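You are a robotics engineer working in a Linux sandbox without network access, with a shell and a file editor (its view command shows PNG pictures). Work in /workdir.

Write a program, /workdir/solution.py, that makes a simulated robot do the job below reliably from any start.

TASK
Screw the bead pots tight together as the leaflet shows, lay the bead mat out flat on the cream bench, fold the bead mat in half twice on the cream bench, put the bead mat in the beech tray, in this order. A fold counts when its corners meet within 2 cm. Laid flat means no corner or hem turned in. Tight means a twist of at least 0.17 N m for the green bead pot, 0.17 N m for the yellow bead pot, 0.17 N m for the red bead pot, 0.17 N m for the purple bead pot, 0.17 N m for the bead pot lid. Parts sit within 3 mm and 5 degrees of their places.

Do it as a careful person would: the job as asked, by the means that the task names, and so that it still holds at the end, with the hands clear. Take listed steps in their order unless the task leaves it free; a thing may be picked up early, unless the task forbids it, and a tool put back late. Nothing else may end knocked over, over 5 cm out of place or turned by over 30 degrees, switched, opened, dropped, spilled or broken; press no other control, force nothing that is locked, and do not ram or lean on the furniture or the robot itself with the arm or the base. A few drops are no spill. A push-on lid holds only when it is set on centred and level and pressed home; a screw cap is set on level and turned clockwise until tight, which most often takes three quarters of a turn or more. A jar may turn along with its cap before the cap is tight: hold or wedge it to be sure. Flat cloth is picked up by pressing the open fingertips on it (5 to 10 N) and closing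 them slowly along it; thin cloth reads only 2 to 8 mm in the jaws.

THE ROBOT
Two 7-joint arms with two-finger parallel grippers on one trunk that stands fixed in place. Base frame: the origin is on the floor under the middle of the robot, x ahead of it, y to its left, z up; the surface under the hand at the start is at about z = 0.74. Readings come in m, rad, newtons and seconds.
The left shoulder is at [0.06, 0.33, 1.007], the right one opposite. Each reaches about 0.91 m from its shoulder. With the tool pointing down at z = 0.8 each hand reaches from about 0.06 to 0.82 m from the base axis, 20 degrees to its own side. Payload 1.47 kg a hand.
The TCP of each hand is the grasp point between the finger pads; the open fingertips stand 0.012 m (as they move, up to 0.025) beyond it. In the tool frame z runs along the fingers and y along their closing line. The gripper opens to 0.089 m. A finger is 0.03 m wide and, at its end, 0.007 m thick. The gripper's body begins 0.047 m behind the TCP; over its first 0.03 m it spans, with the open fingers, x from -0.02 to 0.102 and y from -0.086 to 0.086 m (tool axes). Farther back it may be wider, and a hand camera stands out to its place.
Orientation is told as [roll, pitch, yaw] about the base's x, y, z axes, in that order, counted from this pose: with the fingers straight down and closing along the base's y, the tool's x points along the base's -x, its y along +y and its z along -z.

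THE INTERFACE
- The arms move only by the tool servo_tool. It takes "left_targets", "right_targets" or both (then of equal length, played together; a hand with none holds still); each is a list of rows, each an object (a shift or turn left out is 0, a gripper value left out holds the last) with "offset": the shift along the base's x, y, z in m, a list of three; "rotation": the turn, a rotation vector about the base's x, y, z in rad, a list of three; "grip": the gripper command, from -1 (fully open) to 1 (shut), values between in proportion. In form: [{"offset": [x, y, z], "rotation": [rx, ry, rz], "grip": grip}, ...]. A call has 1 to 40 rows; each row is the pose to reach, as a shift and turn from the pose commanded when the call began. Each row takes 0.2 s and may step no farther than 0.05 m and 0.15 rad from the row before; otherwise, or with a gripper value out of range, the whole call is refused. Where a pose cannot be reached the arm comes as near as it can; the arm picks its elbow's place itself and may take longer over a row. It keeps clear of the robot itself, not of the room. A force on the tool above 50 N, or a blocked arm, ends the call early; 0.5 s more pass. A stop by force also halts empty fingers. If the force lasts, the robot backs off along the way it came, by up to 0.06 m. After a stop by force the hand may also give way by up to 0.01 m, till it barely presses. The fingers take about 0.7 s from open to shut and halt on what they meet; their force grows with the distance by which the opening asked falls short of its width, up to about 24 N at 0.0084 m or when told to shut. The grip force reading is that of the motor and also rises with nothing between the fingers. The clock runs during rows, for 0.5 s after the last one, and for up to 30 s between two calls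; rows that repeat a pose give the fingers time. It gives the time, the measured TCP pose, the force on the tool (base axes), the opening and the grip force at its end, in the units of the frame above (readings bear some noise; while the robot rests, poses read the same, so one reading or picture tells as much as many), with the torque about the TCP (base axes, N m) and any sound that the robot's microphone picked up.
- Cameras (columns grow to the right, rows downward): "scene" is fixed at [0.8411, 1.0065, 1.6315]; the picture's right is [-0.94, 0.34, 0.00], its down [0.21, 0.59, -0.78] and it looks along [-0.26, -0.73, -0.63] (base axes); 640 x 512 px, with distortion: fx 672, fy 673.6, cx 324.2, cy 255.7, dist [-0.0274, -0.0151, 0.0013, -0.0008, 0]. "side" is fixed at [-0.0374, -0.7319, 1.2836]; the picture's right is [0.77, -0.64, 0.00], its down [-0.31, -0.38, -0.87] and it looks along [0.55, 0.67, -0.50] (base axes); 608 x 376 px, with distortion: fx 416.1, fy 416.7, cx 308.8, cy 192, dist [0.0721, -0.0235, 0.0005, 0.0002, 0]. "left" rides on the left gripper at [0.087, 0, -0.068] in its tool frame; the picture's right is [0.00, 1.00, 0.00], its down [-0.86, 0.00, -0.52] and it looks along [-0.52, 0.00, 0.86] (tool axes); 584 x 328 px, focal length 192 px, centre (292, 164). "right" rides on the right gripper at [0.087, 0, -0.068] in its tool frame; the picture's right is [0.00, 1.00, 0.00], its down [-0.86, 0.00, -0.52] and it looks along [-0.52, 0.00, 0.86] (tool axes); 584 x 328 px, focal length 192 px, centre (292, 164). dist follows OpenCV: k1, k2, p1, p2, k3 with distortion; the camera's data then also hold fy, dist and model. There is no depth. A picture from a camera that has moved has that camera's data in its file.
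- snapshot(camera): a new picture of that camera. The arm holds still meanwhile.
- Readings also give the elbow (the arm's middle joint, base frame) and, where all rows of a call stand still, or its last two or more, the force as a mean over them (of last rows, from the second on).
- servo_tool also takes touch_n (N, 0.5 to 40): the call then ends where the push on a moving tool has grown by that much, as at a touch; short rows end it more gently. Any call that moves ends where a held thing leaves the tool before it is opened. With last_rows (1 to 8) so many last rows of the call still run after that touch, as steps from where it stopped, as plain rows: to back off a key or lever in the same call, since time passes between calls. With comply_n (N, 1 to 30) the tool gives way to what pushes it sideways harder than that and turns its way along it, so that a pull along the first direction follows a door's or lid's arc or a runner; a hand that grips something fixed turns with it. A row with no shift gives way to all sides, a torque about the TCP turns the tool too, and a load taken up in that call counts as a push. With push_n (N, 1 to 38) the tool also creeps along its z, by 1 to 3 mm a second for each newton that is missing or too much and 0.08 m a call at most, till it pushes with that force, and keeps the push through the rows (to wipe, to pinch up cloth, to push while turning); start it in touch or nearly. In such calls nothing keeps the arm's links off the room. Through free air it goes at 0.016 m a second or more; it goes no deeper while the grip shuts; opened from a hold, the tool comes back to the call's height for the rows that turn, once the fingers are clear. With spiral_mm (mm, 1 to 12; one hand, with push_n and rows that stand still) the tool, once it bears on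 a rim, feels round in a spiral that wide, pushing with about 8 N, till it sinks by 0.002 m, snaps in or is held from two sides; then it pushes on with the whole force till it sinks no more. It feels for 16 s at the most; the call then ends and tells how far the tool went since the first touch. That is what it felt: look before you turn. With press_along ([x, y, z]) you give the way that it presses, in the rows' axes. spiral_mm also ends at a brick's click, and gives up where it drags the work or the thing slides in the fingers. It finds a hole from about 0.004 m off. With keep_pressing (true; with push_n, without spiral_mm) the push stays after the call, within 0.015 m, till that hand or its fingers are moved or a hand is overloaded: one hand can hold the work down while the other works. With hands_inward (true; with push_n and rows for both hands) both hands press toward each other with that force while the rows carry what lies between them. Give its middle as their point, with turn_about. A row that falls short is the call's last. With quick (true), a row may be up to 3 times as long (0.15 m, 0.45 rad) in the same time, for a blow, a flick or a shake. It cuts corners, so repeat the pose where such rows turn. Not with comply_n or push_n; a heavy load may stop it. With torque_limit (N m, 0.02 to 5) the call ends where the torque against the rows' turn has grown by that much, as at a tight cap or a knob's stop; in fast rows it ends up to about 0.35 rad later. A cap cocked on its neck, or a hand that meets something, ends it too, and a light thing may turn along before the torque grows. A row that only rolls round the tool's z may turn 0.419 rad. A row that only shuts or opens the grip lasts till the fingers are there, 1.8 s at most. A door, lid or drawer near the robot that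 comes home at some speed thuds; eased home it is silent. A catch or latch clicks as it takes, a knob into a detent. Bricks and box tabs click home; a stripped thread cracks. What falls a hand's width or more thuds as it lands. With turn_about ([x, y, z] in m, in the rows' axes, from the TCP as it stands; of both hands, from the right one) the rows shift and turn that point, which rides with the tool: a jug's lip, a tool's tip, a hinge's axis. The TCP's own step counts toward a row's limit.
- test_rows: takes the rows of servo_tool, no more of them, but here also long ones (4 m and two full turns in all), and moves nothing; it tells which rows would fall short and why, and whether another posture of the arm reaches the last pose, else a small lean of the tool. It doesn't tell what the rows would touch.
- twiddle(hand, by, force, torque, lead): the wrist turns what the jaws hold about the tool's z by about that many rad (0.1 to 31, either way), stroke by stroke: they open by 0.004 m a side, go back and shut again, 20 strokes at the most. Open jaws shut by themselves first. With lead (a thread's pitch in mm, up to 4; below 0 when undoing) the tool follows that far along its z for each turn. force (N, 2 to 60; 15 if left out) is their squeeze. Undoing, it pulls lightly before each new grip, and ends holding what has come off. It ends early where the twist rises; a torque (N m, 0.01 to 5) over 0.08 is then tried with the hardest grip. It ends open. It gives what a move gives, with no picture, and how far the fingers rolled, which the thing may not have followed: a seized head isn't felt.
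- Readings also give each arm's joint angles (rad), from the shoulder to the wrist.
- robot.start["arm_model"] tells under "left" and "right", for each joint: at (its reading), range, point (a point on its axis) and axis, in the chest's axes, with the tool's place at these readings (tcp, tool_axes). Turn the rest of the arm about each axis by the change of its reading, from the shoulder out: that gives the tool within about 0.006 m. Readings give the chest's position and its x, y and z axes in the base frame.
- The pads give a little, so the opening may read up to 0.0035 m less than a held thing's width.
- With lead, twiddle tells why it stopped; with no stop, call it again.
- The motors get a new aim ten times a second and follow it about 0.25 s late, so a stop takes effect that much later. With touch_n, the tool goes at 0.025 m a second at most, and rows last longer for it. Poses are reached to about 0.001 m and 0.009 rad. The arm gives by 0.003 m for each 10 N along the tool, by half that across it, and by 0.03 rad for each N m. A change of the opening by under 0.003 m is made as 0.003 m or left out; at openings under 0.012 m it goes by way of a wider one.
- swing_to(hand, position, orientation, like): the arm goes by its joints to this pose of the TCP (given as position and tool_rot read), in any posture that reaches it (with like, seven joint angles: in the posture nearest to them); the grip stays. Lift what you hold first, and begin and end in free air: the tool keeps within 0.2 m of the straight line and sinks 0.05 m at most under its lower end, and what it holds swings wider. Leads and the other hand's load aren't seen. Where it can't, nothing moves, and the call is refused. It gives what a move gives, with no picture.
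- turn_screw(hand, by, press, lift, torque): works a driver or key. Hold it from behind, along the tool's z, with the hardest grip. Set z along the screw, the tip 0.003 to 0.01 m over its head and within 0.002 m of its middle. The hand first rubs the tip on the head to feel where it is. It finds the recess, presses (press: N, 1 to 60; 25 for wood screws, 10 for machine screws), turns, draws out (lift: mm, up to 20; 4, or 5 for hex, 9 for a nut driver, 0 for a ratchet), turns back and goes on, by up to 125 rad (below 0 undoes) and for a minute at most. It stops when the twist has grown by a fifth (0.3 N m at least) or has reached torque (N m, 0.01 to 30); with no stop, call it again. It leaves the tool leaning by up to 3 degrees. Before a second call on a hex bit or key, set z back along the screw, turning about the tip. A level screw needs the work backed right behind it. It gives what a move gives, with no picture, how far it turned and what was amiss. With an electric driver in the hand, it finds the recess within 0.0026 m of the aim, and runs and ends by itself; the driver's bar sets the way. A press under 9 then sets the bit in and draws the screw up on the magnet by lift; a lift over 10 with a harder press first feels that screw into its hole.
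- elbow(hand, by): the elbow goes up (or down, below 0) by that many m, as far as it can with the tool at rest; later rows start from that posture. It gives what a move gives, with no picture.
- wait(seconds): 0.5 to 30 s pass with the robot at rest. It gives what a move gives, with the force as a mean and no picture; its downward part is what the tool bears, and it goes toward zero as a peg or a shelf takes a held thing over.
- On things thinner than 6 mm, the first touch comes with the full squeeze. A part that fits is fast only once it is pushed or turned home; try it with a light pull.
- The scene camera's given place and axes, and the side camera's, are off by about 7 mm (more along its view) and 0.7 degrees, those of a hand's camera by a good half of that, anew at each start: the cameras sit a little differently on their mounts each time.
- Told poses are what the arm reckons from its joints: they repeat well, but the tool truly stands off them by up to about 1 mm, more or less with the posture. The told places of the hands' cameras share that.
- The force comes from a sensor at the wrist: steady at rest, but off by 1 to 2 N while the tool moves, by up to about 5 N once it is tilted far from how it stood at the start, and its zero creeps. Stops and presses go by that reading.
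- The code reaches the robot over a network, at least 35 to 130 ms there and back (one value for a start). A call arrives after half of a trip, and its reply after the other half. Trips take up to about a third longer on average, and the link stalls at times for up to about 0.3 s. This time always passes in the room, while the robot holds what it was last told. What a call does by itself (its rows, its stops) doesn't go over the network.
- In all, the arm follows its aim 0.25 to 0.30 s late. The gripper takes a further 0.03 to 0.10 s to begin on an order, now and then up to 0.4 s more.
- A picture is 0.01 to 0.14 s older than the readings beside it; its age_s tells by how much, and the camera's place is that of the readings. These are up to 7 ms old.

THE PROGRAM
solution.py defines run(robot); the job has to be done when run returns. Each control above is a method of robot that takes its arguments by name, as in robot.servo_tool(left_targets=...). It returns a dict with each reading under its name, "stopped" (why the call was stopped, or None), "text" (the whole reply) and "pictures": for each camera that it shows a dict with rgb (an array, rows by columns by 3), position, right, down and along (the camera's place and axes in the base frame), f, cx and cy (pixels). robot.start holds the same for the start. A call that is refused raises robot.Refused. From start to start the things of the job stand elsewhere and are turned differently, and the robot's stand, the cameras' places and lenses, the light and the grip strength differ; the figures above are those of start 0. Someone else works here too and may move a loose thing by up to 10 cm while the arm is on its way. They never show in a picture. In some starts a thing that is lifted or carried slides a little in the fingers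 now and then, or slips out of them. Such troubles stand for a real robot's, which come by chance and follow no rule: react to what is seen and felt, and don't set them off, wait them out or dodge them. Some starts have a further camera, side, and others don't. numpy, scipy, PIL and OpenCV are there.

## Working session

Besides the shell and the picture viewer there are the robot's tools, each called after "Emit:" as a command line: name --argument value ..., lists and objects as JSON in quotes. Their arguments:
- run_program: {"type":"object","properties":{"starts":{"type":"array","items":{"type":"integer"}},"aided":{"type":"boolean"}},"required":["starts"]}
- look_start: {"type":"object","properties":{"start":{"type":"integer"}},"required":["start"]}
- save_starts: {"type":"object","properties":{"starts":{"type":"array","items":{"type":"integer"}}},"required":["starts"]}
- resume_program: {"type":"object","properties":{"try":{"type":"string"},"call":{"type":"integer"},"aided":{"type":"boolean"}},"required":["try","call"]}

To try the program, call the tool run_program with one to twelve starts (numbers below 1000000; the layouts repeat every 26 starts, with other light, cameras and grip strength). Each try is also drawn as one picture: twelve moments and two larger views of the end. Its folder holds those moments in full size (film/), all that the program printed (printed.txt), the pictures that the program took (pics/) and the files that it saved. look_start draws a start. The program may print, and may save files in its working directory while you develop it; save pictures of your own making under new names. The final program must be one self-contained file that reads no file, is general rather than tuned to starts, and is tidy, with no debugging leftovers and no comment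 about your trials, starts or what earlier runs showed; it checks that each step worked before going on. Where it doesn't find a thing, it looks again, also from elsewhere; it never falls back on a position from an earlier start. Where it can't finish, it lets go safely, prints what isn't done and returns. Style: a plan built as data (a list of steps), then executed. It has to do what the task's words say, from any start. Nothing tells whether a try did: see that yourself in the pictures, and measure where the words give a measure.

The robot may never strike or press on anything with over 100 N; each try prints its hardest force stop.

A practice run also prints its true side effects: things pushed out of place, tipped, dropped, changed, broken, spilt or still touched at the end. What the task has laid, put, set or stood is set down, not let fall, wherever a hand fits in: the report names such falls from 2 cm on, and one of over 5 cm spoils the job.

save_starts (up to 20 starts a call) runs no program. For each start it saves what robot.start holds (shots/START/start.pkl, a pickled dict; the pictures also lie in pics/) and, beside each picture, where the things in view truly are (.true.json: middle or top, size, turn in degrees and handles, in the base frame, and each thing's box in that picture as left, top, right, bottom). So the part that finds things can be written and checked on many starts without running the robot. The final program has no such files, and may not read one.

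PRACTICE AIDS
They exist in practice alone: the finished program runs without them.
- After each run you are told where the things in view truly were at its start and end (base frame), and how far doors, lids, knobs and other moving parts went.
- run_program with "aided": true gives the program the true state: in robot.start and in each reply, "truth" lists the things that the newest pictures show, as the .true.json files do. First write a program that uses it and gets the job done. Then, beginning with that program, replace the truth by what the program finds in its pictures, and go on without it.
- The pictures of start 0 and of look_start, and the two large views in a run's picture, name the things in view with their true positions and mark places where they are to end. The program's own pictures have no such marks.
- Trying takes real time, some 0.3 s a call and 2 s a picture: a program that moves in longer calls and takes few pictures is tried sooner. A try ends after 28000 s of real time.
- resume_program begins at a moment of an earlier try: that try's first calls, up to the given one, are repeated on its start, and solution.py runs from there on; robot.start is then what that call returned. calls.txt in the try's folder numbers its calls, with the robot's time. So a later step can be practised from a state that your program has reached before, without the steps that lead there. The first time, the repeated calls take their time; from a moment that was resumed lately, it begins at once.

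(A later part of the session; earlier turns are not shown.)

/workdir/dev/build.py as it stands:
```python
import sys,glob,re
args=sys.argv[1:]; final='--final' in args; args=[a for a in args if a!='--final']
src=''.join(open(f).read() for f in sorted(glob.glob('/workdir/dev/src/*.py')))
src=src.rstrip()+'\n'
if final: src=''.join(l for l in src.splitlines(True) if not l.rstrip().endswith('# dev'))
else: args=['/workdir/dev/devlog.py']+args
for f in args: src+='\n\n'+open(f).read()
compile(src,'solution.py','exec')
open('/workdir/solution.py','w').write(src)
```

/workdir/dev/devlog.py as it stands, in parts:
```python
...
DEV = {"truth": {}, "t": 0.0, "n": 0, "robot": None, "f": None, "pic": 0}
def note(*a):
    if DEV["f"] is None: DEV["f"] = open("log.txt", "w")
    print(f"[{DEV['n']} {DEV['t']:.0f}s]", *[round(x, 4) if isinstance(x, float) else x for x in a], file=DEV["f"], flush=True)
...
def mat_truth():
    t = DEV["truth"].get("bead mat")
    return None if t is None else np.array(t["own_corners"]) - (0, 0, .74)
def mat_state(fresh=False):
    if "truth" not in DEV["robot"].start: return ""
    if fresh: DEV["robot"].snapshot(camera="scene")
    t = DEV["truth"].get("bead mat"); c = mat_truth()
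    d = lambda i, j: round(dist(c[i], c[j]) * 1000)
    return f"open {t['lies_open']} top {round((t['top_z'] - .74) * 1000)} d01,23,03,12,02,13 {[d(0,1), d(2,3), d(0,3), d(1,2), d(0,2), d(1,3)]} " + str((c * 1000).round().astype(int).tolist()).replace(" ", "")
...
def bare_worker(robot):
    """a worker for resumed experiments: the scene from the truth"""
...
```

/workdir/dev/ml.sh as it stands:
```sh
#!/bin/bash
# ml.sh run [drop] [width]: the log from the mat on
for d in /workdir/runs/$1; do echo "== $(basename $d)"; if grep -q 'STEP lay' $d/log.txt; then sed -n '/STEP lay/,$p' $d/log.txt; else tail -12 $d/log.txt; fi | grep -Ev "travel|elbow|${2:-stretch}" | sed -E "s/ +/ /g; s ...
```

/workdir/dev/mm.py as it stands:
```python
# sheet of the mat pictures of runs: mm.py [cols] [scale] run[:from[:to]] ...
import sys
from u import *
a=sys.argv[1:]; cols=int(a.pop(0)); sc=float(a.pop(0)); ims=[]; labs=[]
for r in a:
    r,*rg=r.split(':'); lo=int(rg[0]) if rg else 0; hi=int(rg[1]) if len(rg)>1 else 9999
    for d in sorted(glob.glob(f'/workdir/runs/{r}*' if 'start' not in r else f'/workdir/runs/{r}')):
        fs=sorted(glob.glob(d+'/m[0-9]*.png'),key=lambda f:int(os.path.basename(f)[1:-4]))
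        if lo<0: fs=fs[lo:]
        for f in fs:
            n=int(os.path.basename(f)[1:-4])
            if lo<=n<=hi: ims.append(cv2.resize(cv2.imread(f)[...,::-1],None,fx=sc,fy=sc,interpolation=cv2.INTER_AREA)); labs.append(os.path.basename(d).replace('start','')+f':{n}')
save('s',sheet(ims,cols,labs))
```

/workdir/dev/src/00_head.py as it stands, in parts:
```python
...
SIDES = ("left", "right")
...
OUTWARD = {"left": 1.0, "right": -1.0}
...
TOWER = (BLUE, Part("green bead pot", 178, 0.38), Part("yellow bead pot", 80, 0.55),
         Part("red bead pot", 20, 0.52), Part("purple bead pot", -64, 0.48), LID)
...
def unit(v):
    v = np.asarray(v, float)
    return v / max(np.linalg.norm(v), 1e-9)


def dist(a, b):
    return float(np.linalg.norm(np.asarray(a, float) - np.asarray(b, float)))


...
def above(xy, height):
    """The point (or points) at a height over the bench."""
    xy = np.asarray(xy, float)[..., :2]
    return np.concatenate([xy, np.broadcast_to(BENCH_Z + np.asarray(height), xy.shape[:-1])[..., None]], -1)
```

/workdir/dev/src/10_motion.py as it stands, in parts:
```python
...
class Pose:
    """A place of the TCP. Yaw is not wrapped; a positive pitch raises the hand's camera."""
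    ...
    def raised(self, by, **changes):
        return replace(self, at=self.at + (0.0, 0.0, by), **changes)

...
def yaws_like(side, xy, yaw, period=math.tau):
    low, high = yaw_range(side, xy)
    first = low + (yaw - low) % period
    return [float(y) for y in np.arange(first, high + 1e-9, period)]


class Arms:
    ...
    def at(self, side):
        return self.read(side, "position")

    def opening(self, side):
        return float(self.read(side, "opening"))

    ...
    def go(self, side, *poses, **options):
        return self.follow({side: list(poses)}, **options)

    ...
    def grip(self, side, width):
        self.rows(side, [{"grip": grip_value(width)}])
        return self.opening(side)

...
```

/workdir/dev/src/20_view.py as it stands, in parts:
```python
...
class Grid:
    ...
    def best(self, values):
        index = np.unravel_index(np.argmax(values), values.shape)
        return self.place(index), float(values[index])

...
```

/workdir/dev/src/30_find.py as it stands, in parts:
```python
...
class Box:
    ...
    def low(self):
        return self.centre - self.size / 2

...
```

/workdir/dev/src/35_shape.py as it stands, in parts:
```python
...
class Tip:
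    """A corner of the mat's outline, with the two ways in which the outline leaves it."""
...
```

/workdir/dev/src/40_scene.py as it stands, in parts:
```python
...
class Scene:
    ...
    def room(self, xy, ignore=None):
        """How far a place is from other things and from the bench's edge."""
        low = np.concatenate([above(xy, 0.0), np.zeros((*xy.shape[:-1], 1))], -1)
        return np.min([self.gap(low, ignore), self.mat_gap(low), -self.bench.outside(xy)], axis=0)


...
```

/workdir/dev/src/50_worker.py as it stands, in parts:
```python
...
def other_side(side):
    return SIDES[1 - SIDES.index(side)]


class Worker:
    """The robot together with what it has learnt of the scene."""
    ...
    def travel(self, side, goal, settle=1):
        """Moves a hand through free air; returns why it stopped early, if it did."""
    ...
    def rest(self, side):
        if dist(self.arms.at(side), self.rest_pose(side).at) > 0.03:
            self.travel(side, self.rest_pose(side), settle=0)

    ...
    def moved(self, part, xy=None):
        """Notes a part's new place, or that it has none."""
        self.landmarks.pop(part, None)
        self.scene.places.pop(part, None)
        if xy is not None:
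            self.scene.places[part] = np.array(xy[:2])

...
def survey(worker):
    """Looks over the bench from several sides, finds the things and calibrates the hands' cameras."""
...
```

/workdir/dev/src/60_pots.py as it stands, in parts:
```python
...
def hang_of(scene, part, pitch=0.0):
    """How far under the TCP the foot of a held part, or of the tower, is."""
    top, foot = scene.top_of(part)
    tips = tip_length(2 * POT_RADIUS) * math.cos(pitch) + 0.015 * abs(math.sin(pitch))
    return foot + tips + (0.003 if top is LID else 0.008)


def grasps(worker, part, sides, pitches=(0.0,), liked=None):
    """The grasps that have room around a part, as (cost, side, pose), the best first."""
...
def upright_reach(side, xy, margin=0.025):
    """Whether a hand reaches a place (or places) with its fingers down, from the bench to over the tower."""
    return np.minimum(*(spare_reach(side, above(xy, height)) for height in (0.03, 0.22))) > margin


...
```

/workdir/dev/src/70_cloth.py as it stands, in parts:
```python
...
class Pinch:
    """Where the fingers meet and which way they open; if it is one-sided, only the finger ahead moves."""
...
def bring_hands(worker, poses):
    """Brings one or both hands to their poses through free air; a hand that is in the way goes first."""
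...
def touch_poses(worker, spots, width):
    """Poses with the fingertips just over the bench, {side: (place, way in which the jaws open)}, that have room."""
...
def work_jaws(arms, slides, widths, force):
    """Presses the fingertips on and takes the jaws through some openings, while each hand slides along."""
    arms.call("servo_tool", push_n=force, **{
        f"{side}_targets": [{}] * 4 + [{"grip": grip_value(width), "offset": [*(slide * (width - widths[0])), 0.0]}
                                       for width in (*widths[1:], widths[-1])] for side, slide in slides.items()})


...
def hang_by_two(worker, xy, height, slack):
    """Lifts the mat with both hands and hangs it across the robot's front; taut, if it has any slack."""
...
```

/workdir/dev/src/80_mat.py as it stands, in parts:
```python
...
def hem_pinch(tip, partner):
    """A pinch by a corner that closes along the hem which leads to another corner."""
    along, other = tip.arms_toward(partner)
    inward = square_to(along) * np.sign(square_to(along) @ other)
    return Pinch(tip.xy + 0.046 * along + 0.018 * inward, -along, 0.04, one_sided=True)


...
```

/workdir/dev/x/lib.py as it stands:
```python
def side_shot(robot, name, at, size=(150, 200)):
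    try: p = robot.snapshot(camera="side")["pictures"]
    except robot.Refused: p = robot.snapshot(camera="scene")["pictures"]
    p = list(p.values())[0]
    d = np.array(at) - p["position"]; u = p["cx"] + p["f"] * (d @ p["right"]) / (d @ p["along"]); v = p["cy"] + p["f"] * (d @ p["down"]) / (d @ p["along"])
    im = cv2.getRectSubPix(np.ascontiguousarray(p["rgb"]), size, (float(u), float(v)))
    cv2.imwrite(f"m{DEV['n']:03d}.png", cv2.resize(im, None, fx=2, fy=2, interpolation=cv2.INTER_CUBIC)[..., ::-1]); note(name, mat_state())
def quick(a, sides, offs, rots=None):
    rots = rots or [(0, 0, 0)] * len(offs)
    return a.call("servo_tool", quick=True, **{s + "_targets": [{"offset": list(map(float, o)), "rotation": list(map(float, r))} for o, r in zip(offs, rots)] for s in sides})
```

```bash
cd /workdir/dev; cat src/60_pots.py
```

```text
# ---------------------------------------------------------------- the bead pots

NECK, POT_WEIGHT = 0.003, 0.56
SEATING_TWIST, TIGHT_TWIST = 0.07, 0.33
HOLDER = Pose(above((0.0, 0.0), 0.056), math.radians(-100), math.radians(78), FULL_OPENING)


def hang_of(scene, part, pitch=0.0):
    """How far under the TCP the foot of a held part, or of the tower, is."""
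    top, foot = scene.top_of(part)
    tips = tip_length(2 * POT_RADIUS) * math.cos(pitch) + 0.015 * abs(math.sin(pitch))
    return foot + tips + (0.003 if top is LID else 0.008)


def grasps(worker, part, sides, pitches=(0.0,), liked=None):
    """The grasps that have room around a part, as (cost, side, pose), the best first."""
    scene, found = worker.scene, []
    xy = scene.places[part]
    for side in sides:
        low, high = yaw_range(side, xy)
        poses = [Pose(above(xy, hang_of(scene, part, pitch)), yaw, pitch, width)
                 for pitch in pitches for width in (0.074, 0.062) for yaw in np.linspace(low, high, 23)]
        for pose in poses:
            if reaches(side, pose, pose.raised(0.06)):
                balls = hand_balls([pose, pose.raised(0.03), pose.raised(0.06)], pose.width)
                gap, mat_gap = scene.gap(balls, part).min(), scene.mat_gap(balls).min()
                sight_line = np.array([*above(xy - 0.045 * toward(pose.yaw), 0.02), 0.015])
                hidden = min(scene.gap(sight_line, part), scene.mat_gap(sight_line[None])[0]) < 0
                turn = abs(pose.yaw - (liked(side) if liked else worker.arms.pose(side).yaw))
                cost = (200 * max(0.02 - gap, 0) + 120 * max(0.015 - mat_gap, 0) + 0.3 * turn + 2 * abs(pose.pitch)
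                        + (pose.width < 0.07) + 2 * hidden + 2 * dist(SHOULDER[side][:2], xy))
                found += [(cost, side, pose)] * bool(gap > 0.005)
    return sorted(found, key=lambda grasp: grasp[0])


def pick(worker, part, choices):
    """Takes a part or the tower by the best of choices(); returns the hand, or None if there is no choice."""
    arms, scene = worker.arms, worker.scene
    for _ in range(8):
        if part not in scene.places:
            worker.search(part)
        if not (found := choices()):
            return None
        _, side, pose = found[0]
        worker.rest(other_side(side))
        worker.travel(side, pose.raised(0.06))
        xy = worker.locate(side, part)
        note("hover", part.name, side, round(pose.yaw, 2), pose.pitch, pose.width, xy, off(part, xy))  # dev
        if xy is None:
            worker.search(part)
            continue
        pose = pose.over(xy)
        if dist(xy, arms.at(side)[:2]) > 0.015 or scene.gap(hand_balls([pose], pose.width), part).min() < 0.003:
            continue
        arms.go(side, pose.raised(scene.top_of(part)[0].height + 0.002), settle=1)
        xy = None if arms.go(side, pose, step=0.01, touch_n=8) else worker.locate(side, part, close=True)
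        note("down", xy, off(part, xy), arms.now["stopped"])  # dev
        if xy is not None and dist(xy, pose.at[:2]) < 0.007:
            arms.go_exactly(side, pose.over(xy))
            if abs(arms.grip(side, 0.0) - 2 * POT_RADIUS) < 0.004:
                worker.hang[side] = arms.pose(side).height
                worker.moved(part)
                return side
            arms.grip(side, pose.width)
        arms.go(side, arms.pose(side).raised(0.06))
    raise Trouble(f"the {part.name} could not be taken")


def holds(worker, side):
    return worker.hang[side] > 0 and worker.arms.opening(side) > 2 * POT_RADIUS - 0.005


def let_go(worker, side, width=0.07):
    arms = worker.arms
    arms.ease(side)
    arms.grip(side, width)
    worker.hang[side] = 0.0
    arms.go(side, arms.pose(side).raised(0.055))


def carry(worker, side, part, goal):
    """Carries what a hand holds to a pose; if it is lost on the way, its likely place is noted."""
    arms = worker.arms
    stopped = worker.travel(side, goal)
    if holds(worker, side):
        return not stopped
    note("lost", part.name, arms.at(side), stopped)  # dev
    worker.hang[side] = 0.0
    worker.moved(part, arms.at(side))
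    arms.go(side, arms.pose(side).raised(0.05, width=FULL_OPENING))
    worker.search(part)
    return False


def put_down(worker, side, part, xy):
    """Sets what a hand holds on the bench; returns whether it got there."""
    arms = worker.arms
    pose, hang = arms.pose(side), worker.hang[side]
    low, high = yaw_range(side, xy)
    poses = [pose.over(xy, hang + 0.012, yaw=yaw) for yaw in np.linspace(low, high, 23)]
    gaps = worker.scene.gap(hand_balls([pose.raised(-0.012) for pose in poses], 0.07)).min(1)
    costs = [200 * max(0.025 - gap, 0) + 0.3 * abs(goal.yaw - pose.yaw) + 99 * (not reaches(side, goal))
             for goal, gap in zip(poses, gaps)]
    if not carry(worker, side, part, poses[np.argmin(costs)]) and not holds(worker, side):
        return False
    arms.go(side, arms.pose(side).raised(-0.024), step=0.004, touch_n=3)
    worker.moved(part, arms.at(side))
    let_go(worker, side)
    return dist(worker.scene.places[part], xy) < 0.02


def upright_reach(side, xy, margin=0.025):
    """Whether a hand reaches a place (or places) with its fingers down, from the bench to over the tower."""
    return np.minimum(*(spare_reach(side, above(xy, height)) for height in (0.03, 0.22))) > margin


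def hands_for(xy):
    return [side for side in SIDES if upright_reach(side, xy, REACH_MARGIN)]


def free_place(scene, part, side, site, near):
    """A place with room, in the reach of this hand and of one that reaches the tower's site."""
    points = scene.grid.points
    served = np.any([upright_reach(hand, points) for hand in hands_for(site)], axis=0)
    away = np.linalg.norm(points - site, axis=-1)
    score = (np.minimum(scene.room(points, part), 0.06) + np.minimum(away, 0.14)
             - 0.05 * np.linalg.norm(points - near, axis=-1) - ~(served & upright_reach(side, points)))
    return scene.grid.best(score)[0]


def shift(worker, part, site):
    """Moves a part that is hard to get at, or in the way, to an open place."""
    side = pick(worker, part, lambda: grasps(worker, part, SIDES, (0.0, 0.35, -0.35, 0.6, 0.8, 1.0)))
    if side is None:
        raise Trouble(f"no hand can get at the {part.name}")
    put_down(worker, side, part, free_place(worker.scene, part, side, site, worker.arms.at(side)[:2]))


def choose_site(scene):
    """Where the tower is built: with room for the turning hand, and in reach along with the parts."""
    points, blue = scene.grid.points, scene.places[BLUE]
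    reach = {side: upright_reach(side, points, 0.035) for side in SIDES}
    fixed = np.min([scene.leaflet.outside(points) - 0.10, scene.tray.outside(points) - 0.05, scene.from_mat - 0.06,
                    -scene.bench.outside(points) - 0.07, points[..., 0] - 0.32], axis=0)
    cost = 100 * np.maximum(-fixed, 0) + 50 * ~reach["left"] + 0.6 * (np.linalg.norm(points - blue, axis=-1) > 0.004)
    for part, xy in scene.places.items():
        away = np.linalg.norm(points - xy, axis=-1)
        served = np.any([reach[side] & (spare_reach(side, above(xy, 0.03)) > 0.02) for side in SIDES], axis=0)
        cost += 1.2 * ~served + 0.3 * away
        if part is not BLUE:
            cost += 1.5 * (away < room_needed(part)) + 8 * np.maximum(0.14 - away, 0)
    return scene.grid.best(-cost)[0]


def room_needed(part):
    """How far from the tower a part must stand to be fetched when its turn comes."""
    return (0.0, 0.075, 0.085, 0.10, 0.105, 0.105)[TOWER.index(part)]


def stand_base(worker):
    """Clears a site for the tower and stands the lowest pot on it."""
    scene = worker.scene
    site = choose_site(scene)
    note("site", site, {p.name[:3]: round(dist(xy, site), 3) for p, xy in scene.places.items()})  # dev
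    for _ in range(12):
        near = [part for part in TOWER[1:] if dist(scene.places[part], site) < room_needed(part) - 0.005]
        if near:
            shift(worker, near[0], site)
        elif dist(scene.places[BLUE], site) < 0.012:
            return
        elif side := pick(worker, BLUE, lambda: grasps(worker, BLUE, hands_for(site))):
            put_down(worker, side, BLUE, site)
        else:
            shift(worker, BLUE, site)
    raise Trouble("no site could be cleared for the tower")


def screwing_yaw(side, xy):
    """The yaw from which a hand can turn farthest clockwise."""
    return yaw_range(side, xy)[1] - 0.1


def line_up(worker, side, part):
    """Brings the held part exactly over the tower; returns whether it did."""
    arms, scene = worker.arms, worker.scene
    hang = worker.hang[side]
    for _ in range(6):
        xy = scene.places[BLUE]
        if side not in hands_for(xy):
            return False
        over = Pose(above(xy, scene.height(BLUE) + hang + 0.016), screwing_yaw(side, xy))
        if dist(arms.at(side), over.at) > 0.012 and not carry(worker, side, part, over):
            return False
        xy = worker.locate(side, BLUE, close=True)
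        held, contrast = Outline(worker.look(side), [part], arms.at(side)[:2], arms.pose(side).height - hang).fit(0.006)
        note("line up", xy, off(BLUE, xy), "held", (held - arms.at(side)[:2]) * 1000, off(part, held), contrast)  # dev
        slid = (held - arms.at(side)[:2]) @ toward(over.yaw)
        if xy is None or contrast < 0.12 or abs(slid) > 0.003 or not holds(worker, side):
            return False
        if dist(xy, held) < 0.012:
            arms.go_exactly(side, over.over(xy - slid * toward(over.yaw)).raised(-0.009))
            return True
    return False


def turn_on(worker, side):
    """Sets the held part on the tower's neck and turns it till it is seated; returns whether it went in."""
    arms, scene = worker.arms, worker.scene
    foot = scene.top_of(BLUE)[1]
    hang, start, alone = worker.hang[side], arms.pose(side), arms.weigh(side)
    arms.go(side, start.raised(-0.018), step=0.003, touch_n=3)
    arms.rows(side, [{}] * 4, push_n=10)
    first = arms.pose(side).height
    note("set on", round(first - hang - foot, 4), arms.read(side, "ft_force"), state())  # dev
    if not holds(worker, side) or abs(first - hang - foot - POT_PITCH - NECK) > 0.005:
        return False
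    arms.roll({side: -4.5}, push_n=10)
    note("turned", round(first - arms.pose(side).height, 4), arms.read(side, "ft_force"), arms.read(side, "ft_torque"), state())  # dev
    for _ in range(3):
        arms.ease(side)
        arms.grip(side, 0.062)
        arms.roll({side: 2.8})
        arms.go_exactly(side, arms.pose(side).over(start.at, first - 0.001, pitch=0.0, roll=0.0))
        arms.grip(side, 0.0)
        arms.rows(side, [{}] * 3, push_n=12)
        stopped = arms.roll({side: -2.8}, step=0.3, push_n=12, torque_limit=SEATING_TWIST)
        note("turned", round(first - arms.pose(side).height, 4), arms.read(side, "ft_force"), arms.read(side, "ft_torque"), round(arms.pose(side).yaw - start.yaw, 2), stopped, state())  # dev
        if stopped:
            break
    seated = arms.pose(side).over(arms.at(side), first - NECK)
    arms.go(side, seated.raised(0.007), step=0.004)
    gain = arms.weigh(side) - alone
    note("weigh", gain, gain / len(scene.stack))  # dev
    if gain < 0.5 * POT_WEIGHT * len(scene.stack):
        return False
    arms.go(side, seated.raised(-0.004), step=0.003, touch_n=2)
    return True


def screw_on(worker, part):
    """Fetches a part and screws it on top of the tower."""
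    arms, scene = worker.arms, worker.scene
    for _ in range(6):
        side = pick(worker, part, lambda: grasps(worker, part, hands_for(scene.places[BLUE]),
                                                 liked=lambda hand: screwing_yaw(hand, scene.places[BLUE])))
        if side is None:
            shift(worker, part, scene.places[BLUE])
        elif line_up(worker, side, part) and turn_on(worker, side):
            scene.stack.append(part)
            worker.moved(BLUE, arms.at(side))
            let_go(worker, side)
            return
        elif holds(worker, side):
            arms.go(side, arms.pose(side).raised(0.012))
            put_down(worker, side, part, free_place(scene, part, side, scene.places[BLUE], scene.places[BLUE]))
            worker.search(BLUE)
    raise Trouble(f"the {part.name} would not go on")


def holder_poses(xy):
    """Where the right hand waits beside the tower, and where it holds the lowest pot."""
    back = toward(HOLDER.yaw)
    return [HOLDER.over(xy + back * distance) for distance in (0.085, 0.011)]


def tightening_place(scene, near):
    grid = Grid(scene.bench.low + 0.07, scene.bench.high - 0.07, 0.02)
    places = grid.points.reshape(-1, 2)
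    places = places[(spare_reach("left", above(places, 0.22)) > 0.03) & (places[:, 0] > 0.34) & (places[:, 1] < 0.42)]

    def cost(xy):
        poses = holder_poses(xy)
        balls = np.concatenate([hand_balls(poses, FULL_OPENING).reshape(-1, 4), [(*above(xy, 0.02), 0.04)],
                                [(*above(xy, 0.2), 0.11)]])
        gap = min(scene.gap(balls, BLUE).min(), scene.mat_gap(balls).min())
        return (100 * max(0.02 - gap, 0) + 9 * (not reaches("right", *poses)) + dist(xy, near)
                + 2 * dist(xy, (0.47, 0.02)))

    return min(places, key=cost)


def tighten(worker):
    """One hand holds the lowest pot while the other twists the lid, which tightens every joint between them."""
    arms, scene = worker.arms, worker.scene
    for _ in range(5):
        if "left" not in hands_for(scene.places[BLUE]):
            shift(worker, BLUE, np.array([0.45, 0.1]))
        place = tightening_place(scene, scene.places[BLUE])
        square = yaws_like("left", place, HOLDER.yaw)[-1]
        if not pick(worker, BLUE, lambda: grasps(worker, BLUE, ["left"], liked=lambda hand: square + 0.9)):
            continue
        hang = worker.hang["left"]
        waiting, holding = holder_poses(place)
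        if carry(worker, "left", BLUE, Pose(above(place, hang + 0.008), square + 0.9)):
            worker.travel("right", waiting.raised(0.1))
            arms.go("right", waiting, step=0.025)
            arms.go("left", Pose(above(place, hang + HOLDER.height - 0.006), square + 0.9), step=0.012, settle=1)
            tight = holds(worker, "left") and twist_held(worker, holding, square)
            arms.go("right", waiting, step=0.02)
            if holds(worker, "left"):
                arms.go("left", arms.pose("left").over(place, hang + 0.012), step=0.012)
            worker.rest("right")
            if holds(worker, "left"):
                put_down(worker, "left", BLUE, parking_place(scene) if tight else place)
            else:
                worker.hang["left"] = 0.0
                worker.search(BLUE)
            if tight:
                return
    raise Trouble("the tower could not be tightened")


def twist_held(worker, holding, square):
    """Closes the right hand on the lifted tower and twists with the left; returns whether the twist was reached."""
    arms = worker.arms
    top, twist = arms.pose("left"), 0.0
    if not arms.go("right", holding, step=0.015, settle=1, touch_n=10):
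        slack = arms.read("left", "ft_torque")[2]
        arms.grip("right", 0.0)
        note("holding", arms.read("left", "ft_force"), arms.read("right", "ft_force"), slack, arms.read("right", "elbow"), state())  # dev
        for _ in range(30):
            if twist > TIGHT_TWIST or not holds(worker, "left") or abs(arms.opening("right") - 2 * POT_RADIUS) > 0.004:
                break
            if arms.pose("left").yaw < square - 0.8:
                arms.grip("left", 0.062)
                arms.roll({"left": top.yaw - arms.pose("left").yaw})
                arms.go_exactly("left", top)
                arms.grip("left", 0.0)
            arms.roll({"left": -0.3 if twist < 0.25 else -0.15}, step=0.075, settle=1)
            twist = arms.read("left", "ft_torque")[2] - slack
            note("twist", round(twist, 3), round(arms.pose("left").yaw - square, 2), arms.read("right", "ft_torque"), state())  # dev
    arms.grip("right", FULL_OPENING)
    return twist > TIGHT_TWIST


def parking_place(scene):
    """Where the finished tower is farthest from the work on the mat."""
    points, near, line = scene.grid.points, scene.bench.low[0], mat_line(scene)
    work = [Box(np.array([near + 0.18, line - 0.2]), np.array([0.40, 0.84])),
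            Box(np.array([near + 0.1, line + 0.2]), np.array([0.26, 0.44]))]
    score = (np.min([np.minimum(box.outside(points), 0.22) for box in work] + [scene.from_mat], axis=0)
             + 3 * np.minimum(scene.room(points, BLUE), 0.06) - ~upright_reach("left", points))
    return scene.grid.best(score)[0]


def mat_line(scene):
    """The y about which the mat is laid out: as near straight ahead as the tray allows."""
    return max(0.0, scene.tray.corners[:, 1].max() + 0.23)
```

```bash
cd /workdir/dev; cat > x/bed.py <<'E'
def clear_pots(w):
    """test bed only: sets the pots along the bench's ends, by the truth"""
    a, s = w.arms, w.scene
    w.landmarks.clear(); w.sightings.clear()
    for part in TOWER: s.places[part] = np.array(DEV["truth"][part.name]["centre"][:2])
    for part in sorted(TOWER, key=lambda p: s.places[p][0]):
        for attempt in range(2):
            DEV["robot"].snapshot(camera="scene") if attempt else None
            xy = s.places[part] = np.array(DEV["truth"][part.name]["centre"][:2])
            found = grasps(w, part, SIDES, (0.0, 0.35, 0.6, -0.35, 0.8, 1.0))
            if not found: break
            _, side, pose = found[0]
            if dist(xy, a.at(other_side(side))[:2]) < .35: w.rest(other_side(side))
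            w.travel(side, pose.raised(.05), settle=0); a.go(side, pose, step=.02)
            if abs(a.grip(side, 0.0) - .05) > .005:
                a.grip(side, .075); a.go(side, pose.raised(.06)); continue
            w.moved(part)
            pts = s.grid.points
            score = OUTWARD[side] * pts[..., 1] + .35 * pts[..., 0] - 5 * (s.room(pts) < .033) - 5 * ~upright_reach(side, pts)
            to = s.grid.best(score)[0]
            if side == "left": yaw = yaws_like(side, to, 0, math.pi)
            goal = Pose(above(to, hang_of(s, part)), min(yaws_like(side, to, math.pi / 2, math.pi), key=lambda y: abs(y - pose.yaw)))
            a.go(side, pose.raised(.09), goal.raised(.09), goal.raised(.003), step=.045); a.grip(side, .056); a.go(side, goal.raised(.08))
            w.moved(part, to); break
def bed(robot):
    w = Worker(robot); survey(w); clear_pots(w); note("STEP lay"); return w
def resumed(robot):
    w = bare_worker(robot)
    for part in TOWER:
        if part.name in DEV["truth"] and len(w.scene.stack) == 1: w.scene.places[part] = np.array(DEV["truth"][part.name]["centre"][:2])
    return w
E
cat > x/a3.py <<'E'
def closeup(w, side):
    v = w.arms.robot.snapshot(camera=side)["pictures"][side]["rgb"]
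    cv2.imwrite(f"m{DEV['n']:03d}.png", cv2.resize(np.ascontiguousarray(v[60:300, 152:432]), None, fx=1.5, fy=1.5, interpolation=cv2.INTER_CUBIC)[..., ::-1]); note("closeup", mat_state())
def MAIN(robot):
    w = resumed(robot); a = w.arms; w.pinches["left"] = None
    c = mat_truth()[:, :2]
    tip = Tip(c[3], np.array([unit(c[2] - c[3]), unit(c[0] - c[3])]))
    g = hem_pinch(tip, c[2]); note(g)
    P = touch_poses(w, {"right": (g.xy + g.slide * g.width, g.across)}, g.width)
    bring_hands(w, {"right": P["right"].raised(.07)}); a.go("right", P["right"].raised(.07), settle=1); closeup(w, "right")
    a.go("right", P["right"], step=.02, settle=1); closeup(w, "right")
    work_jaws(a, {"right": g.slide}, np.linspace(.04, 0, 8), 8); note(a.at("right"), a.opening("right")); closeup(w, "right")
    for h in (.012, .03, .05):
        a.go("right", a.pose("right").raised(h), step=.015, settle=1); closeup(w, "right")
E
python3 build.py x/lib.py x/bed.py x/a3.py
```

```text
(no output)
```

Emit:
resume_program --try "032_start12" --call 339 --aided true

```text
start 12: the program ran to its end; ended at 494 s after 18 calls; force stops 0; side effects: bm mat is still touched; picture: runs/036_start12/film.png
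truly, at the start (base frame, m): blue bead pot middle [0.65, 0.034, 0.756], turned 87.0 degrees; green bead pot middle [0.614, -0.092, 0.756], turned -127.0 degrees; yellow bead pot middle [0.699, 0.273, 0.756], turned -32.0 degrees; red bead pot middle [0.618, 0.114, 0.756], turned -32.0 degrees; purple bead pot middle [0.725, 0.039, 0.756], turned -106.0 degrees; bead pot lid middle [0.855, 0.272, 0.747], turned -128.0 degrees; bead mat middle [0.482, 0.24, 0.757], its own corners [[0.438, 0.358, 0.755], [0.514, 0.264, 0.749], [0.418, 0.111, 0.78], [0.562, 0.306, 0.741]], 31% lying open; cream bench top [0.687, -0.04, 0.74], turned -90.0 degrees; beech tray top [0.659, -0.433, 0.745], turned -76.0 degrees
truly, at the end (base frame, m): red bead pot middle [0.694, 0.517, 0.834], turned -148.0 degrees; purple bead pot middle [0.694, 0.517, 0.86], turned 173.0 degrees; bead pot lid middle [0.694, 0.517, 0.877], turned 118.0 degrees; bead mat middle [0.519, 0.036, 0.755], its own corners [[0.517, -0.181, 0.752], [0.631, 0.106, 0.741], [0.455, 0.249, 0.747], [0.625, -0.021, 0.818]], 51% lying open; cream bench top [0.687, -0.04, 0.74], turned -90.0 degrees; beech tray top [0.659, -0.433, 0.745], turned -76.0 degrees; bead pot leaflet middle [0.88, -0.042, 0.873], turned -90.0 degrees; beech tray middle [0.659, -0.433, 0.752], turned -76.0 degrees
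```

```bash
cd /workdir/dev; ./ml.sh '036_*' xx 250; rm -f ../view/s.png; python3 mm.py 3 1 036
```

```text
== 036_start12
3 Pinch(xy=array([ 0.6017,-0.0074]),across=array([ 0.5486,-0.8361]),width=0.04,one_sided=True)
6 closeup open 0.58 top 24 [334,341,239,228,433,138] [[455,-184,24],[628,101,1],[455,249,7],[642,-36,2]]
8 closeup open 0.58 top 24 [334,341,239,228,433,138] [[455,-184,24],[628,101,1],[455,249,7],[642,-36,2]]
9 [ 0.6043 -0.0081 0.7664] 0.0021
10 closeup open 0.53 top 23 [328,316,224,227,437,122] [[484,-187,19],[631,106,1],[455,249,7],[627,-16,1]]
12 closeup open 0.53 top 23 [329,312,223,227,437,120] [[483,-187,18],[631,106,1],[455,249,7],[622,-14,1]]
14 closeup open 0.53 top 43 [330,322,218,226,436,136] [[482,-186,19],[631,108,1],[455,249,7],[625,-23,37]]
16 closeup open 0.51 top 92 [309,327,204,227,434,149] [[517,-181,12],[631,106,1],[455,249,7],[625,-21,78]]
18 END B[694,517,16]/0 26:211 26:285 26:11 top[0,0]/0 cpu 0.7539
```

View /workdir/view/s.png

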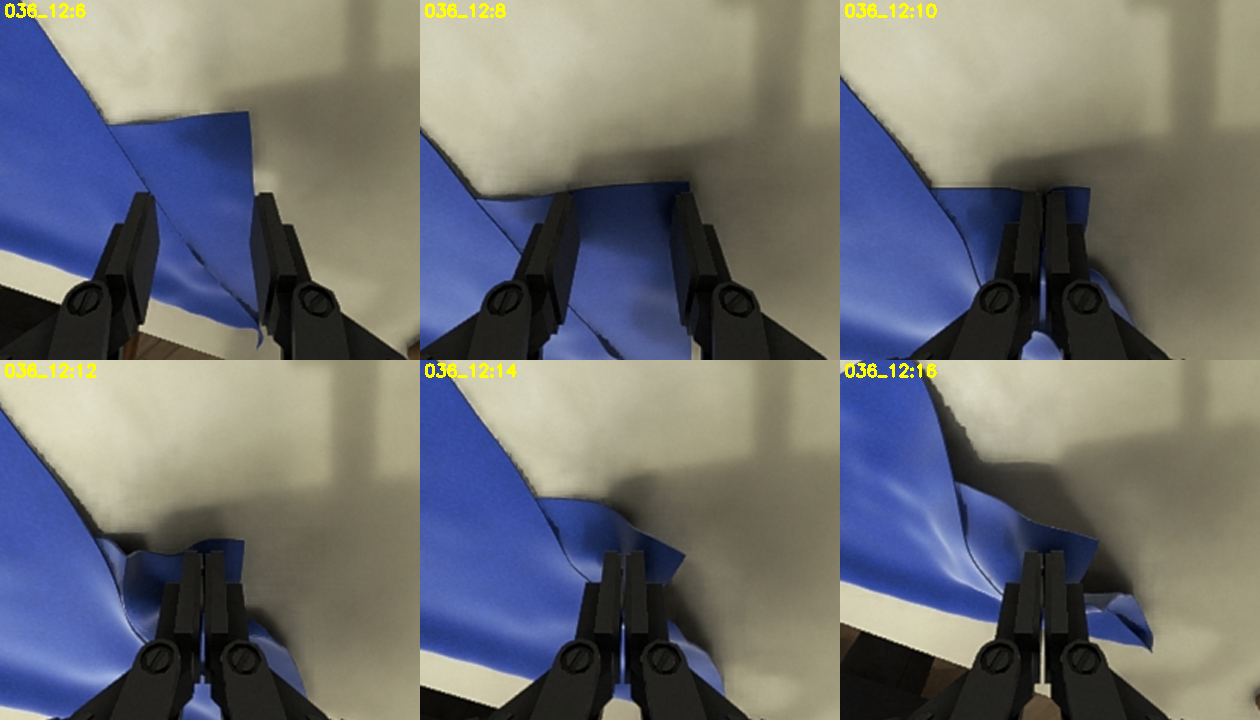

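```bash
cd /workdir/dev; cat >> x/lib.py <<'E'
def closeup(w, side):
    v = w.arms.robot.snapshot(camera=side)["pictures"][side]["rgb"]
    cv2.imwrite(f"m{DEV['n']:03d}.png", cv2.resize(np.ascontiguousarray(v[60:300, 152:432]), None, fx=1.5, fy=1.5, interpolation=cv2.INTER_CUBIC)[..., ::-1]); note("closeup", mat_state())
E
cat > x/a3.py <<'E'
def MAIN(robot):
    w = resumed(robot); a = w.arms; w.pinches["left"] = Pinch(0, 0)
    c = mat_truth()[:, :2]
    along, inward = unit(c[2] - c[3]), unit(c[0] - c[3])
    g = Pinch(c[3] + .03 * along + .010 * inward, -along, .028, True)
    P = touch_poses(w, {"right": (g.xy + g.slide * g.width, g.across)}, g.width)
    bring_hands(w, {"right": P["right"].raised(.07)})
    a.go("right", P["right"], step=.02, settle=1); closeup(w, "right")
    work_jaws(a, {"right": g.slide}, np.linspace(g.width, 0, 8), 8); note(a.at("right"), a.opening("right")); closeup(w, "right")
    w.pinches["right"] = g
    for h in (.06, .08):
        a.go("right", a.pose("right").raised(h), step=.015, settle=1); closeup(w, "right")
    hang_by_two(w, np.array([w.scene.bench.low[0], 0]), .285, .09); closeup(w, "right")
    side_shot(robot, "hung", above((.39, 0), .15))
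E
python3 build.py x/lib.py x/bed.py x/a3.py
```

```text
(no output)
```

Emit:
resume_program --try "032_start12" --call 339 --aided true

```text
start 12: the program ran to its end; ended at 498 s after 15 calls; force stops 0; side effects: bm mat is still touched; picture: runs/037_start12/film.png
truly, at the start (base frame, m): blue bead pot middle [0.65, 0.034, 0.756], turned 87.0 degrees; green bead pot middle [0.614, -0.092, 0.756], turned -127.0 degrees; yellow bead pot middle [0.699, 0.273, 0.756], turned -32.0 degrees; red bead pot middle [0.618, 0.114, 0.756], turned -32.0 degrees; purple bead pot middle [0.725, 0.039, 0.756], turned -106.0 degrees; bead pot lid middle [0.855, 0.272, 0.747], turned -128.0 degrees; bead mat middle [0.482, 0.24, 0.757], its own corners [[0.438, 0.358, 0.755], [0.514, 0.264, 0.749], [0.418, 0.111, 0.78], [0.562, 0.306, 0.741]], 31% lying open; cream bench top [0.687, -0.04, 0.74], turned -90.0 degrees; beech tray top [0.659, -0.433, 0.745], turned -76.0 degrees
truly, at the end (base frame, m): blue bead pot middle [0.694, 0.517, 0.756], turned -1.0 degrees; green bead pot middle [0.694, 0.517, 0.782], turned 148.0 degrees; yellow bead pot middle [0.694, 0.517, 0.808], turned -137.0 degrees; red bead pot middle [0.694, 0.517, 0.834], turned -148.0 degrees; purple bead pot middle [0.694, 0.517, 0.86], turned 173.0 degrees; bead pot lid middle [0.694, 0.517, 0.877], turned 118.0 degrees; bead mat middle [0.398, 0.084, 0.835], its own corners [[0.509, -0.047, 0.762], [0.382, 0.18, 0.809], [0.405, 0.163, 1.002], [0.426, 0.177, 0.741]], 22% lying open; cream bench top [0.687, -0.04, 0.74], turned -90.0 degrees; beech tray top [0.659, -0.433, 0.745], turned -76.0 degrees
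line 2023, in MAIN
    hang_by_two(w, np.array([w.scene.bench.low[0], 0]), .285, .09); closeup(w, "right")
    ~~~~~~~~~~~^^^^^^^^^^^^^^^^^^^^^^^^^^^^^^^^^^^^^^^^^^^^^^^^^^^
  File "solution.py", line 1585, in hang_by_two
    move_mat(worker, {side: [poses[side].over(poses[side].at, height * 0.8), *path]
    ~~~~~~~~^^^^^^^^^^^^^^^^^^^^^^^^^^^^^^^^^^^^^^^^^^^^^^^^^^^^^^^^^^^^^^^^^^^^^^^
                      for side, path in hanging(span).items()}, settle=3)
                      ^^^^^^^^^^^^^^^^^^^^^^^^^^^^^^^^^^^^^^^^^^^^^^^^^^^
  File "solution.py", line 1555, in move_mat
    raise Setback("the bead mat slipped from the fingers")
<run_path>.Setback: the bead mat slipped from the fingers
```

```bash
cd /workdir/dev; ./ml.sh '037_*' xx 250; rm -f ../view/s.png; python3 mm.py 3 1 037
```

```text
== 037_start12
 hang_by_two(w,np.array([w.scene.bench.low[0],0]),.285,.09); closeup(w,"right")
 ~~~~~~~~~~~^^^^^^^^^^^^^^^^^^^^^^^^^^^^^^^^^^^^^^^^^^^^^^^^^^^
 File "solution.py",line 1585,in hang_by_two
 move_mat(worker,{side: [poses[side].over(poses[side].at,height * 0.8),*path]
 ~~~~~~~~^^^^^^^^^^^^^^^^^^^^^^^^^^^^^^^^^^^^^^^^^^^^^^^^^^^^^^^^^^^^^^^^^^^^^^^
 for side,path in hanging(span).items()},settle=3)
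 ^^^^^^^^^^^^^^^^^^^^^^^^^^^^^^^^^^^^^^^^^^^^^^^^^^^
 File "solution.py",line 1555,in move_mat
 raise Setback("the slipped from the fingers")
<run_path>.Setback: the slipped from the fingers

15 END B[694,517,16]/0 top[0,0]/0 cpu 0.8545
```

View /workdir/view/s.png

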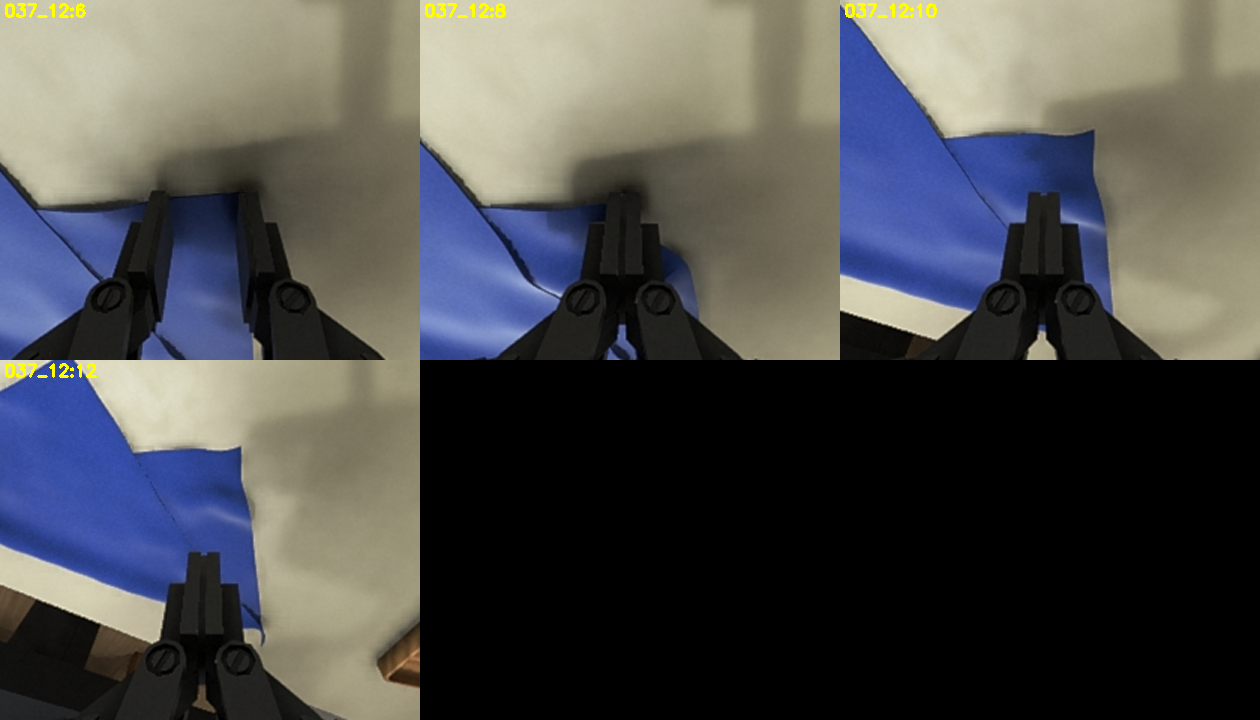

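```bash
cd /workdir/dev; for s in 4 22 15; do echo == $s; grep stretch ../runs/032_start$s/log.txt | awk '{printf "%s:%s ", $4, $5} END {print ""}'; done; for s in 4 22; do sed -n '/STEP fold the bead mat once/,$p' ../runs/032_start$s/log.txt | grep -E "hung|laid|mat area|pinched" | sed -E "s/ +/ /g; s/np.float64//g; s/d01,23,03,12,02,13 //; s/, /,/g; s/'//g; s/^\[([0-9]+) [0-9]+s\]/\1/; s/mat area//; s/True//" | cut -c1-140; done
```

```text
== 4
0.345:0.4 0.353:0.6 0.361:0.6 0.369:0.8 0.377:1.5 0.256:0.1 0.264:3.5 
== 22
0.348:0.4 0.356:0.5 0.364:0.7 0.372:1.1 0.38:2.1 0.247:0.1 0.255:0.9 0.263:6.7 
== 15
servo_tool:None 0.344:0.7 0.352:0.3 0.36:1.2 0.253:-0.1 0.261:-0.1 0.269:-0.1 0.277:3.1 0.251:-0.1 0.259:2.1 0.248:0.2 0.256:1.6 0.248:0.5 0.256:0.9 0.264:4.5 0.254:0.9 0.262:5.9 
385  0.999  open 0.98 top 11 [355,353,247,253,440,427] [[713,170,5],[710,-185,1],[457,-188,1],[466,165,1]]
390 pinched {left: (0.0024,0.0336),right: (0.0024,0.0317)}
392 hung open 0.13 top 151 [355,351,23,5,360,346] [[451,178,25],[441,-177,25],[440,-182,25],[430,169,22]]
394 laid open 0.48 top 23 [357,353,12,6,362,348] [[540,179,1],[539,-178,1],[535,-183,1],[533,170,4]]
400  0.527  open 0.51 top 15 [357,352,12,6,362,347] [[539,179,1],[539,-178,1],[536,-183,1],[533,169,4]]
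405  0.525  open 0.51 top 15 [357,352,12,6,362,347] [[539,179,1],[539,-178,1],[536,-183,1],[533,169,4]]
410 pinched {left: (0.004,0.0314)}
412 hung open 0.08 top 207 [17,37,28,9,17,42] [[532,228,25],[530,211,25],[523,215,30],[534,246,47]]
414 laid open 0.23 top 38 [6,5,23,19,21,21] [[535,81,6],[536,77,1],[523,64,5],[526,60,7]]
420  0.265  open 0.27 top 32 [5,7,25,20,21,24] [[535,82,5],[536,79,1],[523,65,5],[525,59,7]]
425  0.265  open 0.27 top 32 [5,7,25,20,21,24] [[535,82,5],[536,79,1],[523,65,5],[525,59,7]]
431 pinched {right: (0.0036,0.0343)}
437  0.25  open 0.26 top 32 [6,21,25,6,12,22] [[524,-333,12],[519,-336,10],[513,-338,11],[519,-358,12]]
467  0.986  open 0.98 top 11 [345,350,251,254,435,424] [[580,-186,5],[554,158,1],[300,147,7],[330,-202,11]]
472 pinched {left: (0.0023,0.036),right: (0.0023,0.0339)}
474 hung open 0.11 top 149 [351,346,22,24,356,343] [[295,-178,25],[284,173,22],[260,176,25],[274,-170,25]]
476 laid open 0.48 top 21 [353,348,14,10,355,346] [[387,-177,5],[387,176,1],[383,178,10],[385,-170,17]]
482  0.509  open 0.51 top 17 [353,346,14,10,354,345] [[386,-177,5],[387,176,1],[383,177,10],[385,-169,17]]
487  0.508  open 0.51 top 17 [353,346,14,10,354,345] [[386,-177,5],[387,176,1],[383,177,10],[385,-169,17]]
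492 pinched {left: (0.0032,0.0339)}
494 hung open 0.07 top 208 [44,56,29,17,61,40] [[379,216,10],[358,237,43],[347,247,52],[373,201,34]]
496 laid open 0.24 top 31 [38,39,48,14,49,30] [[388,90,7],[361,64,4],[349,61,10],[382,43,1]]
502  0.266  open 0.27 top 27 [38,38,48,14,49,30] [[388,90,5],[361,64,3],[349,61,9],[382,43,1]]
507  0.262  open 0.27 top 27 [38,38,48,14,49,30] [[388,90,5],[361,64,3],[349,61,9],[382,43,1]]
513 pinched {right: (0.0039,0.0364)}
519  0.264  open 0.27 top 34 [40,26,29,14,52,13] [[377,-295,13],[353,-327,10],[342,-333,16],[359,-316,6]]
```

```bash
cd /workdir/dev; ls x; cat x/e2.py x/e3.py | cut -c1-220; grep -h pinched ../runs/02[6-9]*/log.txt ../runs/03[01]*/log.txt | sed 's/np.float64//g' | cut -c1-110
```

```text
a1.py
a2.py
a3.py
bed.py
e1.py
e2.py
e3.py
full.py
lib.py
def MAIN(robot):
    w = bare_worker(robot); a = w.arms; x0 = w.scene.bench.low[0]
    c = mat_truth()[:, :2]; L, R = (c[0] + c[3]) / 2, (c[1] + c[2]) / 2; u = unit(L - R); acr = heading(u) - math.pi / 2
    G = {"left": Pinch(L - u * .02, acr), "right": Pinch(R + u * .02, acr)}
    Y = {s: nearest_yaw(s, G[s].xy, acr, OUTWARD[s] * 1.57) for s in SIDES}
    pinch(w, G, Y); span = dist(a.at("left"), a.at("right"))
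    a.follow({s: [a.pose(s).raised(.14)] for s in SIDES}, step=.025)
    n = np.array([1., 0])
    drag_down(a, {s: np.array([x0 + .06, .03 + OUTWARD[s] * (span + .002) / 2]) for s in SIDES}, {s: OUTWARD[s] * math.pi / 2 for s in SIDES}, n, .125, .22)
    wipe_off(a, SIDES, n)
    sh = see_mat(w, (x0 + .22, .03))
    box = cv2.minAreaRect(sh.rim.astype(np.float32)); note(box)
    m = np.array(box[0]); ang = math.radians(box[2] + (90 if box[1][1] > box[1][0] else 0))
    w.rest("left")
    y = nearest_yaw("right", m, ang, 0 - 1.)
    pinch(w, {"right": Pinch(m, ang, .06)}, {"right": y}, 9)
    a.go("right", a.pose("right").raised(.19), step=.025)
    n = np.array([0, -1.])
    drag_down(a, {"right": np.array([x0 + .2, .2])}, {"right": round(y / math.pi) * math.pi}, n, .175, .3, .033)
    wipe_off(a, ["right"], n)
    sh = see_mat(w, (x0 + .2, -.01))
def MAIN(robot):
    w = bare_worker(robot); a = w.arms; x0 = w.scene.bench.low[0]
    sh = Shape([w.look(s) for s in SIDES], Grid((.2, -.3), (.62, .3), .002)); w.rest("left")
    n = np.array([0, -1.]); front = (sh.rim @ n).max(); m = sh.centre + n * (front - sh.centre @ n)
    note("spine", m)
    y = 0.
    pinch(w, {"right": Pinch(m - n * .012, heading(n), .05)}, {"right": y}, 8)
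    note("held", mat_state(True))
    end = w.scene.tray.centre + n * .075
    p = a.pose("right")
    a.go("right", p.over(p.at[:2] + n * .04, .09), p.over(end - n * .1, .09), step=.02); side_shot(robot, "over", above(end - n * .15, .05))
    a.go("right", p.over(end - n * .02, .045), p.over(end, .037), step=.015, settle=1); side_shot(robot, "in", above(end - n * .1, .03))
    a.grip("right", .025); a.go("right", a.pose("right").raised(.08), step=.02)
    sh = see_mat(w, w.scene.tray.centre + (0, .13), ["right"])
[6 58s] pinched {'left': (0.0497, 0.0328), 'right': (0.0216, 0.0552)}
[19 78s] pinched {'right': (0.0, 0.1531)}
[6 418s] pinched {'left': (0.0023, 0.0266), 'right': (0.0037, 0.0265)}
[19 446s] pinched {'right': (0.0064, 0.0277)}
[9 471s] pinched {'right': (0.008, 0.0302)}
```

```bash
cd /workdir/dev; for s in 15 22 4; do echo == $s; ./ml.sh 032_start$s 'mat area|stretch|flat|hem|STEP' 135 | sed -E 's/open [0-9.]+ //' | head -$([ $s = 15 ] && echo 29 || echo 14) | tail -n +2 | grep -v kite | awk '/pinched/{printf "%s ", $4; next} {print}' | sed -E 's/,0\.0[0-9]+\)\}//; s/\[\[.*\]\]/&/' | awk '{z=""; n=split($NF,a,/\],\[/); for(i=1;i<=n;i++){split(a[i],b,","); gsub(/\]/,"",b[3]); z=z" "b[3]}; $NF="z"z; print}'; done
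```

```text
== 15
(0.0029 308 hung top 441 [283,85,184,95,260,109] z 432 150 180 249
310 laid top 31 [240,146,192,82,320,69] z 22 1 7 1
(0.0047 323 hung top 442 [126,185,145,212,312,56] z 108 206 415 232
325 laid top 60 [126,160,145,174,287,95] z 8 1 1 1
(0.0031 340 hung top 443 [278,92,205,121,270,132] z 427 152 172 242
342 laid top 30 [179,132,233,158,328,61] z 17 1 2 13
(0.0031 362 hung top 444 [281,106,196,92,247,115] z 417 141 178 243
364 laid top 35 [305,120,240,119,290,67] z 8 1 4 11
(0.0023 378 hung top 433 [266,220,85,102,198,298] z 117 381 310 101
380 laid top 40 [223,235,143,150,91,353] z 3 20 3 1
(0.0021 394 hung top 423 [196,317,227,143,115,404] z 191 18 105 416
396 laid top 35 [230,192,144,188,70,371] z 1 18 3 6
(0.0 (0.0023,0.0302)} 412 hung top 255 [325,307,223,240,122,382] z 51 255 55 233
414 laid top 42 [310,285,201,220,115,382] z 4 27 5 5
== 22
(0.0032 322 hung top 442 [303,171,212,197,350,111] z 442 152 108 232
324 laid top 31 [181,220,165,197,340,23] z 29 1 25 1
(0.0028 338 hung top 455 [208,314,121,240,373,115] z 85 235 455 146
340 laid top 40 [193,285,48,221,291,154] z 13 9 40 22
(0.0037 356 hung top 447 [63,260,135,198,176,88] z 288 337 171 416
358 laid top 38 [85,308,61,252,263,142] z 3 2 3 4
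z 
== 4
(0.0028 285 hung top 453 [298,210,180,127,373,127] z 441 148 93 274
287 laid top 39 [266,245,152,159,390,117] z 33 1 1 1
(0.0032 299 ! servo_tool None [left hand out of reach,approached as far as the arm can: row 22 (row 22: joint 3 at its end (1 is at the z 
300 hung top 443 [167,311,96,228,388,113] z 70 233 443 134
302 laid top 35 [158,240,100,178,335,66] z 1 24 33 4
(0.0028 316 hung top 443 [299,186,198,85,374,127] z 430 136 64 238
318 laid top 45 [293,193,251,145,412,156] z 23 1 10 3
```

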